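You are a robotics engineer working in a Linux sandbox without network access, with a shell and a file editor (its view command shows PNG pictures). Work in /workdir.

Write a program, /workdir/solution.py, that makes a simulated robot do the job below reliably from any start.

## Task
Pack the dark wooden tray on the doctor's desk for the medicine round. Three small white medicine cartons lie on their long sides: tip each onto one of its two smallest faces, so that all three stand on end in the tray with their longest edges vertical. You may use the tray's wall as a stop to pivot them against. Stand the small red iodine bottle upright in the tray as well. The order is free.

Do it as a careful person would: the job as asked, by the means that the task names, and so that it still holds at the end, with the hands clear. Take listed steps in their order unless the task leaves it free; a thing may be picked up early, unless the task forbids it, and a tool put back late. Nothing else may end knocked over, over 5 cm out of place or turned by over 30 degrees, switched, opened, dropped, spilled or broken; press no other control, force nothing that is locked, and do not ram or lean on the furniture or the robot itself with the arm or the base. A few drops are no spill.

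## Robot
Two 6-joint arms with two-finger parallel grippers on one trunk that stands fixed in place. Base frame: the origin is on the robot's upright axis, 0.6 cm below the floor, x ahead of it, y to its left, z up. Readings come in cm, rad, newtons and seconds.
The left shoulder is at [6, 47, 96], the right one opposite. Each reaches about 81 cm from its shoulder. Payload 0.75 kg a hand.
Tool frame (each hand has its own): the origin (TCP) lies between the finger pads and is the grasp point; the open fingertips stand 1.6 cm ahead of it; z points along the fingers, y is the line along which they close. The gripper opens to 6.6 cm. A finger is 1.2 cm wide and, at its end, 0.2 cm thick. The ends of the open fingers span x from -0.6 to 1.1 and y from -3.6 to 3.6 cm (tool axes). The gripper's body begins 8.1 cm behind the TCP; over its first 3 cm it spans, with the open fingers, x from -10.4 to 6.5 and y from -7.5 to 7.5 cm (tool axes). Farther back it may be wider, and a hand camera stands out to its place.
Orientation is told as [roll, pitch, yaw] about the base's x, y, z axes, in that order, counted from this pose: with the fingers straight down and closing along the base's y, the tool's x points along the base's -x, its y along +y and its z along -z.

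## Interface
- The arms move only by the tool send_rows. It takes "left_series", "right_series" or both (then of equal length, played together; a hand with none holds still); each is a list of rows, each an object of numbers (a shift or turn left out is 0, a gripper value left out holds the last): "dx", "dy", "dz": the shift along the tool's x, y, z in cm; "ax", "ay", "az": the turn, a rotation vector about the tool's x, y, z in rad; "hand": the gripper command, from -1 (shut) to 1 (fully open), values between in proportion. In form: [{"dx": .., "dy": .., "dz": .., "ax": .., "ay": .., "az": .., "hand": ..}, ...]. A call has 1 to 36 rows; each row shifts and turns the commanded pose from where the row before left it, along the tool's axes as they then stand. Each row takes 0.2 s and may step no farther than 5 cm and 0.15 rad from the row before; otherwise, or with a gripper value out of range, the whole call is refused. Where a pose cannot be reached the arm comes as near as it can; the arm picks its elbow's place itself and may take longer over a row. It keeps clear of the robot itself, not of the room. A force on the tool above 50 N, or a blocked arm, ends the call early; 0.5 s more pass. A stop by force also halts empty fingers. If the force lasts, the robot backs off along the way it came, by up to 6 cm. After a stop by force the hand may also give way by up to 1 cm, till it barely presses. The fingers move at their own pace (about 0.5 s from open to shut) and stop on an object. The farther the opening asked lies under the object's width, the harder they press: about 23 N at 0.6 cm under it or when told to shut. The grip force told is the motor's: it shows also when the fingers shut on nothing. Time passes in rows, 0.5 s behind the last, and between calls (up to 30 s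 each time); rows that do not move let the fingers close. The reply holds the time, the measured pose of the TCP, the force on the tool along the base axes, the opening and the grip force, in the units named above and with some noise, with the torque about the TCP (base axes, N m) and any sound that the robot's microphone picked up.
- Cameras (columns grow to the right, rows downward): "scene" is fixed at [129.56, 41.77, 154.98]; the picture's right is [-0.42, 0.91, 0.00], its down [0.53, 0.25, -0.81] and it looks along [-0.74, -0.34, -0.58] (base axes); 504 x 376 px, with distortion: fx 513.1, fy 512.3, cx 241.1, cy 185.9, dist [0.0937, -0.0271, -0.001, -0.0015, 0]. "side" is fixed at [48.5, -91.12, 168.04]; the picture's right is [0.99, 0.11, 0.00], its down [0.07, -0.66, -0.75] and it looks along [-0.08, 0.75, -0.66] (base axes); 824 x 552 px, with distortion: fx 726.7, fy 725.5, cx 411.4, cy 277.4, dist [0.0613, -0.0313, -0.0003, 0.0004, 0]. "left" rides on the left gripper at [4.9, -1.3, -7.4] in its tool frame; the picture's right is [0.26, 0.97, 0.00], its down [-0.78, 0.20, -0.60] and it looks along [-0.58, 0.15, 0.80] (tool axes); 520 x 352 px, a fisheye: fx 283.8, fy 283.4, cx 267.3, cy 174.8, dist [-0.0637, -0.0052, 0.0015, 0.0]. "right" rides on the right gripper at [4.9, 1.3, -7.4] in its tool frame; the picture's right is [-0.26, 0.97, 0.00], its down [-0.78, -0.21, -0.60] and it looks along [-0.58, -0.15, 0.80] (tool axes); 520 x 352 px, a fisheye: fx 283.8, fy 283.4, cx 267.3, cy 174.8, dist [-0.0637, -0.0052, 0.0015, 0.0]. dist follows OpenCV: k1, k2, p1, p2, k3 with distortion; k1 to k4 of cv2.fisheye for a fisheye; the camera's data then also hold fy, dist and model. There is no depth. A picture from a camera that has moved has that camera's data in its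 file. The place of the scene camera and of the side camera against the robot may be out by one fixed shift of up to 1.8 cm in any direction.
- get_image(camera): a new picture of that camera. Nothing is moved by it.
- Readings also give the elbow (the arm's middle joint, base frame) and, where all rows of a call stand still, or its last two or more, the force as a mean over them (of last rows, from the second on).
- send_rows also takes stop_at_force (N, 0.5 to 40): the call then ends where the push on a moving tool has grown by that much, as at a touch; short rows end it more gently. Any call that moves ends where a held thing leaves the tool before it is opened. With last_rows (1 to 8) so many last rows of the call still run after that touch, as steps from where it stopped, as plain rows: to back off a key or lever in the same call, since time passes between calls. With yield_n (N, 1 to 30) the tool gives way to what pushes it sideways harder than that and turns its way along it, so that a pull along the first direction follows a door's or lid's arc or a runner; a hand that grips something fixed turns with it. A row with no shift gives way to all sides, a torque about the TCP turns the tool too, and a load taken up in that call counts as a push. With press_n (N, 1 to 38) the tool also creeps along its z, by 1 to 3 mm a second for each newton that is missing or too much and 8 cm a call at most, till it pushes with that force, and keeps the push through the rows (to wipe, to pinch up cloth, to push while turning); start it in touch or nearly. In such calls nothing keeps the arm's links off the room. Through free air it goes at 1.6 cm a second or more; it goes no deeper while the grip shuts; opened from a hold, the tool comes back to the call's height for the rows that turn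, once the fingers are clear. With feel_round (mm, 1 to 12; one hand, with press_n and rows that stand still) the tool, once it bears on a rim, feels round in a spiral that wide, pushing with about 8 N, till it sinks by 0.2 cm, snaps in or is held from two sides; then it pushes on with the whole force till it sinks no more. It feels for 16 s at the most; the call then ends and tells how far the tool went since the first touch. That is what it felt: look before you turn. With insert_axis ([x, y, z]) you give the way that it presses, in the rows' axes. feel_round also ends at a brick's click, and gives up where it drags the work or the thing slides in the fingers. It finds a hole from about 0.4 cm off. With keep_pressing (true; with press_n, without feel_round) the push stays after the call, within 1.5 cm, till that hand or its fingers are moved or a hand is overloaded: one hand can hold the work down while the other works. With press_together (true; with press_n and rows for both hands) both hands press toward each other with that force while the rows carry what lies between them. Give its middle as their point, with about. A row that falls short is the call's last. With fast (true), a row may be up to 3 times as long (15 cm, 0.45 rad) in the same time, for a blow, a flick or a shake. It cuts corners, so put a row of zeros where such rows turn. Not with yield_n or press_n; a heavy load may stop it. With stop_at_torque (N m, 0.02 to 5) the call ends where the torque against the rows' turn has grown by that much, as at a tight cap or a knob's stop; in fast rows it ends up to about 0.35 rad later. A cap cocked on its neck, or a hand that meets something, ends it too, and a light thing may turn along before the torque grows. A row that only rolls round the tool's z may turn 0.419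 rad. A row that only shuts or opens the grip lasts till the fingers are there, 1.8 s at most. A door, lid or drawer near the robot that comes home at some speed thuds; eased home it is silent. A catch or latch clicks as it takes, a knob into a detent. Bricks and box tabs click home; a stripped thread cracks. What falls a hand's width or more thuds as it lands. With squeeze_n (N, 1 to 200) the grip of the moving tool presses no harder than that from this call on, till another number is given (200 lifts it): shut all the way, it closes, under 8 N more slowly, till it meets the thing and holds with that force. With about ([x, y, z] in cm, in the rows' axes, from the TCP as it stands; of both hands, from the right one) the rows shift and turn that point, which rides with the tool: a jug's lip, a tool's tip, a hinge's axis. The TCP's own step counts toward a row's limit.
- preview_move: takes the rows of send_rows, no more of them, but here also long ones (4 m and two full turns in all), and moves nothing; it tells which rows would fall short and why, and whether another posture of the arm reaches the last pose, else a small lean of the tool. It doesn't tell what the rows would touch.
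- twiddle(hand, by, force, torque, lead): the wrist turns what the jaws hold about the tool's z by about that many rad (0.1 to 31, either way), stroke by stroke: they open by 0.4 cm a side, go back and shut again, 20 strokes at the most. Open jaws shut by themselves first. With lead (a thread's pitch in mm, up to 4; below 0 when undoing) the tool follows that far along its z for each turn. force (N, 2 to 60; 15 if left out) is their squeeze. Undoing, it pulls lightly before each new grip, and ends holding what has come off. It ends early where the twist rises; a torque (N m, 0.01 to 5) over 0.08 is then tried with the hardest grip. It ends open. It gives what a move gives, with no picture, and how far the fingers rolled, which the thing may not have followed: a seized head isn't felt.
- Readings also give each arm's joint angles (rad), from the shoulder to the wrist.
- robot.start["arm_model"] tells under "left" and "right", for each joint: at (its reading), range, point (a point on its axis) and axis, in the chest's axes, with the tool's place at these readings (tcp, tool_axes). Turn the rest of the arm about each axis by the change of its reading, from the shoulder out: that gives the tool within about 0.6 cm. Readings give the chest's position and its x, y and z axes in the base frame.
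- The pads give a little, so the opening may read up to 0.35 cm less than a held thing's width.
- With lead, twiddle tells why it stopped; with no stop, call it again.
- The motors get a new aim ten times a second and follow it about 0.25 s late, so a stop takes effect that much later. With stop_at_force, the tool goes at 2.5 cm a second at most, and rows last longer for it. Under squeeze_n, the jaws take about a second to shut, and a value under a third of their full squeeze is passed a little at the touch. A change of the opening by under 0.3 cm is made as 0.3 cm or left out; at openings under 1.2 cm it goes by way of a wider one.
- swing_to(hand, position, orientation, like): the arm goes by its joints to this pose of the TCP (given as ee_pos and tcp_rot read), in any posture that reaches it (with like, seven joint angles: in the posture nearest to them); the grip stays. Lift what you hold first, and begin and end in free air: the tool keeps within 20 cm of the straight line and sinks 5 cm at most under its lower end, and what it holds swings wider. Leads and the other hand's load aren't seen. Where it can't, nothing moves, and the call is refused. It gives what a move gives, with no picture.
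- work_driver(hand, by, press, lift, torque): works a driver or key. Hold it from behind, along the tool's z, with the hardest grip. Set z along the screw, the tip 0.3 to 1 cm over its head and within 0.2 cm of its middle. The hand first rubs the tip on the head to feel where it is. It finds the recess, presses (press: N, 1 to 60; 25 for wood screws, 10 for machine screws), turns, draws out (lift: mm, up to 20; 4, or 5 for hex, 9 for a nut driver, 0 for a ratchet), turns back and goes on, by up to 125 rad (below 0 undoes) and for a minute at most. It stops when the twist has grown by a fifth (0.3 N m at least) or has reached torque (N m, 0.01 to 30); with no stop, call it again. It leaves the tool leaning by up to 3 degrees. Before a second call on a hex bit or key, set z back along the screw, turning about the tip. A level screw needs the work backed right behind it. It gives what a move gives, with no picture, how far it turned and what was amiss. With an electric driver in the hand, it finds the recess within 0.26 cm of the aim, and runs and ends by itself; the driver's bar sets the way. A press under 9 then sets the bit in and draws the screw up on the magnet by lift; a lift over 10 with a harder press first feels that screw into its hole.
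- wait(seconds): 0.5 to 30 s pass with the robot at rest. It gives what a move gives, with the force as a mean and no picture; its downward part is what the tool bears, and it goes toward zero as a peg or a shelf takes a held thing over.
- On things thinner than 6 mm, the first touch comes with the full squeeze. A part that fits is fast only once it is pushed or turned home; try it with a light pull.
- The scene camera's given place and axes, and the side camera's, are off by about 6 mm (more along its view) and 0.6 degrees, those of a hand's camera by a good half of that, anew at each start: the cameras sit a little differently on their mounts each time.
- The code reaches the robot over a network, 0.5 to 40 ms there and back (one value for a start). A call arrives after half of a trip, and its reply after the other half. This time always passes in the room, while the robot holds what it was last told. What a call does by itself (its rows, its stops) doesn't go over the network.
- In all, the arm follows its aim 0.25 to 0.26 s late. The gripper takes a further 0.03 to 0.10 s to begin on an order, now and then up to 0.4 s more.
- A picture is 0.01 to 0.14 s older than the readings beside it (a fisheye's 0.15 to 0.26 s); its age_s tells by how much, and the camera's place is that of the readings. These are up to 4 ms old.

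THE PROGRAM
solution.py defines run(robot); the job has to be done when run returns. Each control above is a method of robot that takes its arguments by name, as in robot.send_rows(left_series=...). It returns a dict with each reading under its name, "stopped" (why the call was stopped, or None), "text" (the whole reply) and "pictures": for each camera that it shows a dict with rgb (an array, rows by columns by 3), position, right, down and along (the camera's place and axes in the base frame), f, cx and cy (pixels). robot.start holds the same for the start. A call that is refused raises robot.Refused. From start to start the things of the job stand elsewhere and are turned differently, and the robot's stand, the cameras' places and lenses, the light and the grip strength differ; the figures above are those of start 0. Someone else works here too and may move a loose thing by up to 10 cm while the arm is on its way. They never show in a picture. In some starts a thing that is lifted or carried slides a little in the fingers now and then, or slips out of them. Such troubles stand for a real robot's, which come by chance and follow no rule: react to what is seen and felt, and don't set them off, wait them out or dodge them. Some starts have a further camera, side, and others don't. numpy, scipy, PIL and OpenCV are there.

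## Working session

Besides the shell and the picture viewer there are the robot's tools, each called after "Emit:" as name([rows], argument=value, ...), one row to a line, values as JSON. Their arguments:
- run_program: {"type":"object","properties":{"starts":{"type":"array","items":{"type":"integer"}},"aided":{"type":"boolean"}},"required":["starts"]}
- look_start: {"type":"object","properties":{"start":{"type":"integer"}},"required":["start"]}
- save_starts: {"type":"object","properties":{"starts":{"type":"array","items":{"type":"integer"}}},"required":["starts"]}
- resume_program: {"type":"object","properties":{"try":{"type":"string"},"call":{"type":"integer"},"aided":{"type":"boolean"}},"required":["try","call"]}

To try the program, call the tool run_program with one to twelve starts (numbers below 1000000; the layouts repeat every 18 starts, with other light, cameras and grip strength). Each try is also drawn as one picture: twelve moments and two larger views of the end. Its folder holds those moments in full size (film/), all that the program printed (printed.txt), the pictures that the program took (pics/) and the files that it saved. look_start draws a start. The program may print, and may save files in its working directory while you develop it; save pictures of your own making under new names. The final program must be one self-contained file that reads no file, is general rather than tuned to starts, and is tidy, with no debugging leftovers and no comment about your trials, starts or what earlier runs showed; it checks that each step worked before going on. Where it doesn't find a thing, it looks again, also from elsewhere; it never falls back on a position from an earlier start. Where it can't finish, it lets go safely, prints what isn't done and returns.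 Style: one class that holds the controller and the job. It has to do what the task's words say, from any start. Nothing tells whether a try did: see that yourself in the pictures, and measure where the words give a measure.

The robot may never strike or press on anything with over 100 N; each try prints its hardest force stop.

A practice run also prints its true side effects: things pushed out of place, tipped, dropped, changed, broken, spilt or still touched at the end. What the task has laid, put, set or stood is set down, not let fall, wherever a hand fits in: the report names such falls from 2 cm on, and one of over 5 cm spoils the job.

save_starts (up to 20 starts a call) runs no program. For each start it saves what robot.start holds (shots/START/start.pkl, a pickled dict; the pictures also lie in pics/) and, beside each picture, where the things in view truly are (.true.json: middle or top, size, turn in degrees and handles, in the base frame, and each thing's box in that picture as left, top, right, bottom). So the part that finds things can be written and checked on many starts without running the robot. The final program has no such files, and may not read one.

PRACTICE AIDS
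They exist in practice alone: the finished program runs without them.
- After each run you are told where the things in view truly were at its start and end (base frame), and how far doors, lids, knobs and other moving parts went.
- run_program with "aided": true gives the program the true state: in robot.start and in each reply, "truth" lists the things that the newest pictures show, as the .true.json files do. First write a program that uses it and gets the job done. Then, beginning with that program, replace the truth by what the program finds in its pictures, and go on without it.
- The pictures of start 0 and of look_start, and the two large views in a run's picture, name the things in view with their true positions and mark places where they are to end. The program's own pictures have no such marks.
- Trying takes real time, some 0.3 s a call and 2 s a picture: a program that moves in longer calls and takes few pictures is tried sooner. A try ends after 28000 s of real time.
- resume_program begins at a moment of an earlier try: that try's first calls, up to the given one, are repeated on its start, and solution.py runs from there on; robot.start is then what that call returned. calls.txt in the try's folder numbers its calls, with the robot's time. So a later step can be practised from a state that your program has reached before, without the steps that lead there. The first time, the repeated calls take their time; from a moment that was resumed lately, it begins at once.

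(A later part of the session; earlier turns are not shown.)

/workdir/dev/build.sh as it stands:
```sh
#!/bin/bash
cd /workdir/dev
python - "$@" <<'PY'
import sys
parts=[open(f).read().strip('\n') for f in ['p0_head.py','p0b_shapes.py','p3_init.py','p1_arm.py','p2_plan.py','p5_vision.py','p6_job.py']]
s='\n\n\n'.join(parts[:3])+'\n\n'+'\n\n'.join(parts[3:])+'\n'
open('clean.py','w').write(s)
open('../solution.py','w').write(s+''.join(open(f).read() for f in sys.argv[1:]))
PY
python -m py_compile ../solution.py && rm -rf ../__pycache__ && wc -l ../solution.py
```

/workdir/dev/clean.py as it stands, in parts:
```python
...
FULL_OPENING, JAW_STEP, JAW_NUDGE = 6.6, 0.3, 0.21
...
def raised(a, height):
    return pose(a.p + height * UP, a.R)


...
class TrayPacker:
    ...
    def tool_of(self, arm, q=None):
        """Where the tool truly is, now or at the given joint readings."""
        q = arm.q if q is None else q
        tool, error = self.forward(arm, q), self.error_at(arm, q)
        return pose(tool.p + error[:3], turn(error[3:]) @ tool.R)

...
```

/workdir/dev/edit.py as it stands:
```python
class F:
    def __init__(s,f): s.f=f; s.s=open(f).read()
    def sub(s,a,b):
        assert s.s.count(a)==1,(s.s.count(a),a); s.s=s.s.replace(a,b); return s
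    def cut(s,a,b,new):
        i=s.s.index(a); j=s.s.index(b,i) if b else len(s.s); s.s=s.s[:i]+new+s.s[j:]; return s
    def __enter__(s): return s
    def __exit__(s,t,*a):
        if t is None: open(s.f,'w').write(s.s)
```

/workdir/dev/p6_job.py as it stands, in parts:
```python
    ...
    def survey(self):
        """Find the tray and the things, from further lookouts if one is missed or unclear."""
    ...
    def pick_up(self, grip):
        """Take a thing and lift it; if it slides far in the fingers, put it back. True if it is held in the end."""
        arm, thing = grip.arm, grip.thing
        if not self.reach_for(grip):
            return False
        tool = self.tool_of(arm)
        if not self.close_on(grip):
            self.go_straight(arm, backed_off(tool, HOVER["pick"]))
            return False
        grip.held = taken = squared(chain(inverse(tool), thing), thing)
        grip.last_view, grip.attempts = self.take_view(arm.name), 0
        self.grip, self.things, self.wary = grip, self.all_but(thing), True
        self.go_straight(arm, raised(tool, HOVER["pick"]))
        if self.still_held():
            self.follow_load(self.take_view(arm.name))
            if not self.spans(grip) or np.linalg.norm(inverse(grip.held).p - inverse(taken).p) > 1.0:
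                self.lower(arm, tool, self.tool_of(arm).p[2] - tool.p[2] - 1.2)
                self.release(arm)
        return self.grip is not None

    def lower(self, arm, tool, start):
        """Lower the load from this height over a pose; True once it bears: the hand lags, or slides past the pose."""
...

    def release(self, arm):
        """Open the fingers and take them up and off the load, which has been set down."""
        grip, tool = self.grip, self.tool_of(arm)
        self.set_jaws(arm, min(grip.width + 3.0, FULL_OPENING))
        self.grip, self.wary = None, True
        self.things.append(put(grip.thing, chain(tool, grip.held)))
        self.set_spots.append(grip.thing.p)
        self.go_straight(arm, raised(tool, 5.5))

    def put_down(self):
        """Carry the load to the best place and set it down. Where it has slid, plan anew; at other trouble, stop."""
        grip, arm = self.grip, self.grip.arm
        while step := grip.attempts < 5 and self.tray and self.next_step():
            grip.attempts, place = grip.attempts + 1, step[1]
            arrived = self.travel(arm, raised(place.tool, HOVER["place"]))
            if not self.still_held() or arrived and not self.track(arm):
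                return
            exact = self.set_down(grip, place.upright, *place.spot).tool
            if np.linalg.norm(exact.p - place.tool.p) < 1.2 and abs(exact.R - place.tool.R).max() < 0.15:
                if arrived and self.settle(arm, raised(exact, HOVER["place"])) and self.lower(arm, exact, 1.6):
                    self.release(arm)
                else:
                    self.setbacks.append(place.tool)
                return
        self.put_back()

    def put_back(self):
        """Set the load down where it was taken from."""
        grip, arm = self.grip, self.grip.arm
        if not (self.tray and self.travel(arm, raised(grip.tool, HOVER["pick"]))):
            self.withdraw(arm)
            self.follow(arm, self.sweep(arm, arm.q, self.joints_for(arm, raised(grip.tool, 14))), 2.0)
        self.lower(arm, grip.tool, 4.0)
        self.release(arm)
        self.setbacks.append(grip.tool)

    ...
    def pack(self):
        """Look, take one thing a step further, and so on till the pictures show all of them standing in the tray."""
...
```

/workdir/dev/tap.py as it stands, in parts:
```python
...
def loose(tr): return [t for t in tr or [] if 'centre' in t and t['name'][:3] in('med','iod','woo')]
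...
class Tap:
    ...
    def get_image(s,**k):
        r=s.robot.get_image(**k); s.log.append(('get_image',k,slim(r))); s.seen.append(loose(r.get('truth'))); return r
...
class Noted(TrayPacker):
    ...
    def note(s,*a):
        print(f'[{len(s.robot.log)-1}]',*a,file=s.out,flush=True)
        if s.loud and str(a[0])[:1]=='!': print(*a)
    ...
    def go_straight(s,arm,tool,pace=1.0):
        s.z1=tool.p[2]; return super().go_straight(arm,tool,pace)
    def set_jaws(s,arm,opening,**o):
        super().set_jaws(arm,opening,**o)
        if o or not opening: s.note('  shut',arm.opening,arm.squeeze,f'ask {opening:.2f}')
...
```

Emit:
resume_program(try="081_start131", call=55)

```text
start 131: the program ran to its end; ended at 102 s after 0 calls; force stops 0; side effects: none; picture: runs/083_start131/film.png
truly, at the start (base frame, cm): medicine box middle [28.0, -17.9, 77.0], turned 66.0 degrees; wooden tray middle [51.5, 0.7, 77.7], turned -92.0 degrees; medicine box middle [36.3, -1.3, 77.0], turned -96.0 degrees; medicine box middle [28.9, -5.5, 77.0], turned -145.0 degrees; iodine bottle middle [30.1, 22.2, 78.7], turned -171.0 degrees; wooden tray top [51.5, 0.7, 75.8], turned -92.0 degrees; mouse mat middle [52.8, 1.3, 74.6], turned -162.0 degrees; keyboard nine key middle [67.2, 10.2, 76.3], slid to -0.0 (shut 0.0, open 0.2); keyboard six key middle [67.3, 12.3, 76.2], slid to -0.0 (shut 0.0, open 0.2); keyboard three key middle [67.5, 14.4, 76.1], slid to -0.0 (shut 0.0, open 0.2)
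truly, at the end (base frame, cm): medicine box middle [28.0, -17.9, 77.0], turned 66.0 degrees; wooden tray middle [52.4, 0.5, 77.7], turned -91.0 degrees; medicine box middle [36.1, -1.7, 77.0], turned -96.0 degrees; medicine box middle [28.9, -5.5, 77.0], turned -145.0 degrees; iodine bottle middle [30.1, 22.2, 78.7], turned -171.0 degrees; wooden tray top [52.4, 0.5, 75.8], turned -91.0 degrees; mouse mat middle [52.9, 1.3, 74.6], turned -162.0 degrees; keyboard nine key middle [67.2, 10.2, 76.3], slid to -0.0 (shut 0.0, open 0.2); keyboard six key middle [67.3, 12.3, 76.2], slid to -0.0 (shut 0.0, open 0.2); keyboard eight key middle [69.3, 10.1, 76.3], slid to -0.0 (shut 0.0, open 0.2); keyboard three key middle [67.5, 14.4, 76.1], slid to -0.0 (shut 0.0, open 0.2); keyboard five key middle [69.4, 12.2, 76.2], slid to -0.0 (shut 0.0, open 0.2); keyboard two key middle [69.6, 14.3, 76.1], slid to -0.0 (shut 0.0, open 0.2); keyboard seven key middle [71.4, 9.9, 76.3], slid to -0.0 (shut 0.0, open 0.2); keyboard four key middle [71.5, 12.0, 76.2], slid to -0.0 (shut 0.0, open 0.2); keyboard one key middle [71.6, 14.1, 76.1], slid to -0.0 (shut 0.0, open 0.2)
truly, parts that move: keyboard nine key slides from 0 (shut) to 2 (open) mm: -0 at the start, -0 to -0 on the way, -0 at the end; keyboard six key slides from 0 (shut) to 2 (open) mm: -0 at the start, -0 to -0 on the way, -0 at the end; keyboard three key slides from 0 (shut) to 2 (open) mm: -0 at the start, -0 to -0 on the way, -0 at the end; keyboard eight key slides from 0 (shut) to 2 (open) mm: -0 at the start, -0 to -0 on the way, -0 at the end; keyboard five key slides from 0 (shut) to 2 (open) mm: -0 at the start, -0 to -0 on the way, -0 at the end; keyboard two key slides from 0 (shut) to 2 (open) mm: -0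 at the start, -0 to -0 on the way, -0 at the end; keyboard seven key slides from 0 (shut) to 2 (open) mm: -0 at the start, -0 to -0 on the way, -0 at the end; keyboard four key slides from 0 (shut) to 2 (open) mm: -0 at the start, -0 to -0 on the way, -0 at the end
None [36.0, -1.48, 82.26] 5.98 0.1
```

```bash
cd /workdir && cp dev/clean_077.py solution.py
```

```text
(no output)
```

```bash
cd /workdir/dev && python - <<'E'
from edit import F
with F('p6_job.py') as f:
    f.sub('''                self.lower(arm, tool, self.tool_of(arm).p[2] - tool.p[2] - 1.2)
                self.release(arm)
''','''                self.set_back(tool, self.tool_of(arm).p[2] - tool.p[2] - 1.2)
''')
    f.sub('''    def release(self, arm):
        """Open the fingers and take them up and off the load, which has been set down."""
        grip, tool = self.grip, self.tool_of(arm)
        self.set_jaws(arm, min(grip.width + 3.0, FULL_OPENING))
''','''    def release(self, arm, opening):
        """Open the fingers and take them up and off the load, which has been set down."""
        grip, tool = self.grip, self.tool_of(arm)
        self.set_jaws(arm, opening)
''')
    f.sub('''        self.go_straight(arm, raised(tool, 5.5))

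''','''        self.go_straight(arm, raised(tool, 5.5))

    def set_back(self, tool, start):
        """From this height, return the load to the pose in which it was taken, going hardly deeper and no wider."""
        self.lower(self.grip.arm, raised(tool, 1.0), start - 1.0)
        self.release(self.grip.arm, self.grip.opening)

''')
    f.sub('''self.lower(arm, exact, 1.6):
                    self.release(arm)
''','''self.lower(arm, exact, 1.6):
                    self.release(arm, min(grip.width + 3.0, FULL_OPENING))
''')
    f.sub('''        """Set the load down where it was taken from."""''','''        """Carry the load to where it was taken from and leave it there."""''')
    f.sub('''        self.lower(arm, grip.tool, 4.0)
        self.release(arm)
''','''        self.set_back(grip.tool, 4.0)
''')
E
grep -n "release(\|set_back(" p*.py | grep "^p[0-9]"
cat > force_back.py <<'E'

class Forced(Noted):
    n=0
    def follow_load(s,own):
        super().follow_load(own)
    def pick_up(s,g):
        ok=super().pick_up(g)
        s.n+=1
        if ok and s.n in (1,4,7):
            s.note('!forced set_back',g.thing.kind,g.opening); s.set_back(s.took,s.tool_of(g.arm).p[2]-s.took.p[2]-1.2); s.after(); return False
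        if ok and s.n in (2,8):
            s.note('!forced put_back',g.thing.kind,g.opening); s.survey(); s.put_back(); s.after(); return False
        return ok
    def after(s):
        r=s.robot.get_image(camera='scene'); s.note('!after',*s.steps[-3:],[(t['centre'],t['tilt']) for t in loose(r['truth'])])
    def close_on(s,g):
        s.took=s.tool_of(g.arm); return super().close_on(g)
def run(robot):
    tap=Tap(robot); Noted.out=open('notes.txt','w'); Forced(tap).pack()
E
./build.sh tap.py force_back.py
```

```text
p6_job.py:99:                self.set_back(tool, self.tool_of(arm).p[2] - tool.p[2] - 1.2)
p6_job.py:116:    def release(self, arm, opening):
p6_job.py:125:    def set_back(self, tool, start):
p6_job.py:128:        self.release(self.grip.arm, self.grip.opening)
p6_job.py:141:                    self.release(arm, min(grip.width + 3.0, FULL_OPENING))
p6_job.py:153:        self.set_back(grip.tool, 4.0)
1513 ../solution.py
```

Emit:
run_program(starts=[131,132,124], aided=true)

```text
start 131: the program ran to its end; ended at 940 s after 550 calls; force stops 0; side effects: none; picture: runs/084_start131/film.png
truly, at the start (base frame, cm): medicine box middle [28.0, -17.9, 77.0], turned 66.0 degrees; wooden tray middle [51.5, 0.7, 77.7], turned -92.0 degrees; medicine box middle [36.3, -1.3, 77.0], turned -96.0 degrees; medicine box middle [28.9, -5.5, 77.0], turned -145.0 degrees; iodine bottle middle [30.1, 22.2, 78.7], turned -171.0 degrees; wooden tray top [51.5, 0.7, 75.8], turned -92.0 degrees; mouse mat middle [52.8, 1.3, 74.6], turned -162.0 degrees; keyboard nine key middle [67.2, 10.2, 76.3], slid to -0.0 (shut 0.0, open 0.2); keyboard six key middle [67.3, 12.3, 76.2], slid to -0.0 (shut 0.0, open 0.2); keyboard three key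 middle [67.5, 14.4, 76.1], slid to -0.0 (shut 0.0, open 0.2)
truly, at the end (base frame, cm): medicine box middle [46.3, -2.6, 79.7], turned 164.0 degrees; wooden tray middle [51.5, 0.7, 77.7], turned -92.0 degrees; medicine box middle [56.4, -6.6, 79.7], turned 164.0 degrees; medicine box middle [56.8, 3.8, 79.7], turned -16.0 degrees; iodine bottle middle [45.8, 8.2, 80.0], turned -116.0 degrees; wooden tray top [51.5, 0.7, 75.8], turned -92.0 degrees
truly, parts that move: keyboard nine key slides from 0 (shut) to 2 (open) mm: -0 at the start, -0 to -0 on the way, -0 at the end; keyboard six key slides from 0 (shut) to 2 (open) mm: -0 at the start, -0 to -0 on the way, -0 at the end; keyboard three key slides from 0 (shut) to 2 (open) mm: -0 at the start, -0 to -0 on the way, -0 at the end; desk upper drawer slides from 0 (shut) to 330 (open) mm: 0 at the start, 0 to 0 on the way, 0 at the end; keyboard eight key slides from 0 (shut) to 2 (open) mm: -0 at the start, -0 to -0 on the way, -0 at the end; keyboard five key slides from 0 (shut) to 2 (open) mm: -0 at the start, -0 to -0 on the way, -0 at the end; keyboard seven key slides from 0 (shut) to 2 (open) mm: -0 at the start, -0 to -0 on the way, -0 at the end; keyboard two key slides from 0 (shut) to 2 (open) mm: -0 at the start, -0 to -0 on the way, -0 at the end
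!forced set_back carton 4.3
!after -1.1:-1.04/4.9 -1.5:-1.22/5.0 -1.9:-1.40/5.1 [([28.0, -17.9, 77.0], 0), ([51.5, 0.7, 77.7], 0), ([36.1, -1.5, 77.0], 0), ([28.9, -5.5, 77.0], 0), ([30.1, 22.2, 78.7], 0)]
!forced put_back carton 4.3
!after -0.8:-0.90/3.0 -1.2:-1.17/2.4 -1.6:-1.59/2.8 [([28.0, -17.9, 77.0], 0), ([51.5, 0.7, 77.7], 0), ([35.7, -1.5, 77.0], 0), ([28.9, -5.5, 77.0], 0), ([30.1, 22.2, 78.7], 0)]
!stop stopped in row 6 (left hand): the held thing left the tool; the commanded pose is now the measured one [ 0.0  8.0  4.0  1.0 -7.0 -4.0]
!forced set_back carton 4.3
!after -1.5:-1.12/4.7 -1.9:-1.38/4.4 -2.3:-1.70/4.8 [([28.0, -17.9, 77.0], 0), ([51.5, 0.7, 77.7], 0), ([35.8, -1.1, 77.0], 0), ([56.8, 3.8, 79.7], 90), ([30.1, 22.2, 78.7], 0)]
!stop stopped in row 2 (right hand): the held thing left the tool; the commanded pose is now the measured one [-0.0 -1.0 -0.0  2.0  0.0 -3.0]
!stop stopped in row 3 (right hand): the held thing left the tool; the commanded pose is now the measured one [-0.0 -3.0  1.0 -2.0 -0.0  0.0]
!forced set_back bottle 6.6
!after -1.5:-1.13/13.9 -1.9:-1.34/14.5 -2.3:-1.60/14.8 [([46.3, -2.6, 79.7], 90), ([51.5, 0.7, 77.7], 0), ([56.4, -6.6, 79.7], 90), ([56.8, 3.8, 79.7], 90), ([30.2, 22.0, 78.7], 0)]
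!forced put_back bottle 6.6
!after -1.2:-0.70/12.8 -1.6:-1.11/12.7 -2.0:-1.46/13.6 [([46.3, -2.6, 79.7], 90), ([51.5, 0.7, 77.7], 0), ([56.4, -6.6, 79.7], 90), ([56.8, 3.8, 79.7], 90), ([30.2, 22.0, 78.7], 0)]
All three cartons and the bottle stand in the tray.

start 132: the program ran to its end; ended at 880 s after 505 calls; force stops 0; side effects: none; picture: runs/084_start132/film.png
truly, at the start (base frame, cm): medicine box middle [42.3, -12.5, 76.7], turned 79.0 degrees; wooden tray middle [58.5, -2.3, 77.4], turned -95.0 degrees; medicine box middle [42.9, 1.0, 76.7], turned 63.0 degrees; medicine box middle [41.7, 11.4, 76.7], turned -144.0 degrees; iodine bottle middle [37.5, 20.3, 78.5], turned 8.0 degrees; wooden tray top [58.5, -2.3, 75.6], turned -95.0 degrees; mouse mat middle [59.9, -1.7, 74.4], turned -165.0 degrees; desk upper drawer middle [50.4, 7.5, 59.5], slid to 0.0 (shut 0.0, open 33.0); keyboard three key middle [75.1, 10.7, 75.9], slid to -0.0 (shut 0.0, open 0.2); keyboard six key middle [74.9, 8.6, 76.0], slid to -0.0 (shut 0.0, open 0.2); keyboard nine key middle [74.6, 6.5, 76.1], slid to -0.0 (shut 0.0, open 0.2)
truly, at the end (base frame, cm): medicine box middle [63.8, -9.6, 79.4], turned 162.0 degrees; wooden tray middle [58.5, -2.3, 77.4], turned -95.0 degrees; medicine box middle [61.1, 1.2, 79.4], turned -18.0 degrees; medicine box middle [53.3, -5.5, 79.4], turned 162.0 degrees; iodine bottle middle [54.6, 4.8, 79.8], turned -56.0 degrees; wooden tray top [58.5, -2.3, 75.6], turned -95.0 degrees
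truly, parts that move: desk upper drawer slides from 0 (shut) to 330 (open) mm: 0 at the start, 0 to 0 on the way, 0 at the end; keyboard three key slides from 0 (shut) to 2 (open) mm: -0 at the start, -0 to -0 on the way, -0 at the end; keyboard six key slides from 0 (shut) to 2 (open) mm: -0 at the start, -0 to -0 on the way, -0 at the end; keyboard nine key slides from 0 (shut) to 2 (open) mm: -0 at the start, -0 to -0 on the way, -0 at the end; keyboard eight key slides from 0 (shut) to 2 (open) mm: -0 at the start, -0 to -0 on the way, -0 at the end; keyboard five key slides from 0 (shut) to 2 (open) mm: -0 at the start, -0 to -0 on the way, -0 at the end; keyboard two key slides from 0 (shut) to 2 (open) mm: -0 at the start, -0 to -0 on the way, -0 at the end; keyboard seven key slides from 0 (shut) to 2 (open) mm: -0 at the start, -0 to -0 on the way, -0 at the end
!changed 4 by [0.0 0.0 0.0] 0.0 bel 1.03 err [ 5.0  4.6 -0.0] tilt 0 h 5.1 foot 0.0
!pick failed 5.6
!forced put_back carton 6.6
!after -1.2:-1.12/4.3 -1.6:-1.09/4.2 -2.0:-1.20/5.1 [([42.3, -12.5, 76.7], 0), ([58.5, -2.3, 77.4], 0), ([36.1, -5.8, 76.7], 0), ([41.7, 11.4, 76.7], 0), ([37.5, 20.3, 78.5], 0)]
!forced set_back carton 6.6
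!after -1.3:-1.03/2.7 -1.7:-1.09/3.1 -2.1:-1.15/3.4 [([42.3, -12.5, 76.7], 0), ([58.5, -2.3, 77.4], 0), ([61.1, 1.2, 79.4], 90), ([42.0, 11.5, 76.7], 0), ([37.5, 20.3, 78.5], 0)]
!stop stopped in row 2 (right hand): the held thing left the tool; the commanded pose is now the measured one [-0.0 -2.0 -1.0  1.0  0.0 -1.0]
!stop stopped in row 6 (left hand): the held thing left the tool; the commanded pose is now the measured one [-0.0 10.0  3.0 -2.0 -7.0  4.0]
!forced set_back bottle 6.6
!after -1.0:-1.07/12.8 -1.4:-1.06/12.5 -1.8:-1.10/13.2 [([63.8, -9.6, 79.4], 90), ([58.5, -2.3, 77.4], 0), ([61.1, 1.2, 79.4], 90), ([53.3, -5.5, 79.4], 90), ([37.3, 20.3, 78.5], 0)]
!forced put_back bottle 6.6
!after -1.2:-0.96/12.0 -1.6:-1.03/12.1 -2.0:-1.07/11.7 [([63.8, -9.6, 79.4], 90), ([58.5, -2.3, 77.4], 0), ([61.1, 1.2, 79.4], 90), ([53.3, -5.5, 79.4], 90), ([36.7, 18.9, 78.5], 0)]
All three cartons and the bottle stand in the tray.

start 124: the program ran to its end; ended at 862 s after 511 calls; force stops 0; side effects: none; picture: runs/084_start124/film.png
truly, at the start (base frame, cm): medicine box middle [31.0, -6.0, 76.5], turned -11.0 degrees; wooden tray middle [51.3, 2.2, 77.1], turned -84.0 degrees; medicine box middle [29.7, 1.6, 76.5], turned -177.0 degrees; medicine box middle [31.1, 9.1, 76.5], turned -79.0 degrees; iodine bottle middle [36.0, 23.5, 78.2], turned -94.0 degrees; wooden tray top [51.3, 2.2, 75.3], turned -84.0 degrees; mouse mat middle [52.5, 3.0, 74.1], turned -154.0 degrees; keyboard three key middle [65.2, 18.0, 75.6], slid to -0.0 (shut 0.0, open 0.2); keyboard six key middle [65.4, 15.9, 75.7], slid to -0.0 (shut 0.0, open 0.2); keyboard nine key middle [65.5, 13.8, 75.8], slid to -0.0 (shut 0.0, open 0.2)
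truly, at the end (base frame, cm): medicine box middle [47.1, -5.1, 79.1], turned 168.0 degrees; wooden tray middle [51.3, 2.2, 77.1], turned -84.0 degrees; medicine box middle [56.3, 9.5, 79.1], turned -12.0 degrees; medicine box middle [57.3, -0.4, 79.1], turned 168.0 degrees; iodine bottle middle [45.8, 8.5, 79.5], turned -88.0 degrees; wooden tray top [51.3, 2.2, 75.3], turned -84.0 degrees
truly, parts that move: keyboard three key slides from 0 (shut) to 2 (open) mm: -0 at the start, -0 to -0 on the way, -0 at the end; keyboard six key slides from 0 (shut) to 2 (open) mm: -0 at the start, -0 to -0 on the way, -0 at the end; keyboard nine key slides from 0 (shut) to 2 (open) mm: -0 at the start, -0 to -0 on the way, -0 at the end; desk upper drawer slides from 0 (shut) to 330 (open) mm: 0 at the start, 0 to 0 on the way, 0 at the end; keyboard eight key slides from 0 (shut) to 2 (open) mm: -0 at the start, -0 to -0 on the way, -0 at the end; keyboard five key slides from 0 (shut) to 2 (open) mm: -0 at the start, -0 to -0 on the way, -0 at the end; keyboard seven key slides from 0 (shut) to 2 (open) mm: -0 at the start, -0 to -0 on the way, -0 at the end; keyboard two key slides from 0 (shut) to 2 (open) mm: -0 at the start, -0 to -0 on the way, -0 at the end
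!forced set_back carton 6.6
!after -1.4:-1.03/4.9 -1.8:-1.40/5.1 -2.2:-1.76/4.9 [([31.0, -6.2, 76.5], 0), ([51.3, 2.2, 77.1], 0), ([29.7, 1.6, 76.5], 0), ([31.1, 9.1, 76.5], 0), ([36.0, 23.5, 78.2], 0)]
!slid [-1.1  0.3  2.2] [-4.5 32.0 -2.1]
!pick failed 6.55
!forced set_back carton 6.6
!after -1.1:-1.02/4.5 -1.5:-1.12/5.4 -1.9:-1.44/4.9 [([31.0, -6.3, 76.5], 0), ([51.3, 2.2, 77.1], 0), ([29.7, 1.6, 76.5], 0), ([57.3, -0.5, 79.1], 90), ([36.0, 23.5, 78.2], 0)]
!stop stopped in row 4 (left hand): the held thing left the tool; the commanded pose is now the measured one [-0.0 -0.0 -1.0 -1.0  1.0  1.0]
!slid [0.7 0.2 2.2] [ 1.1 -1.6  5.9]
!pick failed 6.57
!forced put_back bottle 6.6
!after -1.2:-0.72/11.4 -1.6:-1.05/12.8 -2.0:-1.52/12.0 [([47.1, -5.1, 79.1], 90), ([51.3, 2.2, 77.1], 0), ([56.3, 9.5, 79.1], 90), ([57.3, -0.5, 79.1], 90), ([37.0, 23.0, 78.2], 0)]
All three cartons and the bottle stand in the tray.
```

```bash
cd /workdir/dev && ./build.sh && cp clean.py clean_085.py && cmp ../solution.py clean.py && diff clean_077.py clean.py; awk 'length>120' ../solution.py | wc -l; grep -c "^class " ../solution.py; grep -n "open(\|truth\|pickle" ../solution.py
```

```text
1418 ../solution.py
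1330,1331c1330
<                 self.lower(arm, tool, self.tool_of(arm).p[2] - tool.p[2] - 1.2)
<                 self.release(arm)
---
>                 self.set_back(tool, self.tool_of(arm).p[2] - tool.p[2] - 1.2)
1348c1347
<     def release(self, arm):
---
>     def release(self, arm, opening):
1351c1350
<         self.set_jaws(arm, min(grip.width + 3.0, FULL_OPENING))
---
>         self.set_jaws(arm, opening)
1356a1356,1360
>     def set_back(self, tool, start):
>         """From this height, return the load to the pose in which it was taken, going hardly deeper and no wider."""
>         self.lower(self.grip.arm, raised(tool, 1.0), start - 1.0)
>         self.release(self.grip.arm, self.grip.opening)
> 
1368c1372
<                     self.release(arm)
---
>                     self.release(arm, min(grip.width + 3.0, FULL_OPENING))
1375c1379
<         """Set the load down where it was taken from."""
---
>         """Carry the load to where it was taken from and leave it there."""
1380,1381c1384
<         self.lower(arm, grip.tool, 4.0)
<         self.release(arm)
---
>         self.set_back(grip.tool, 4.0)
0
1
```

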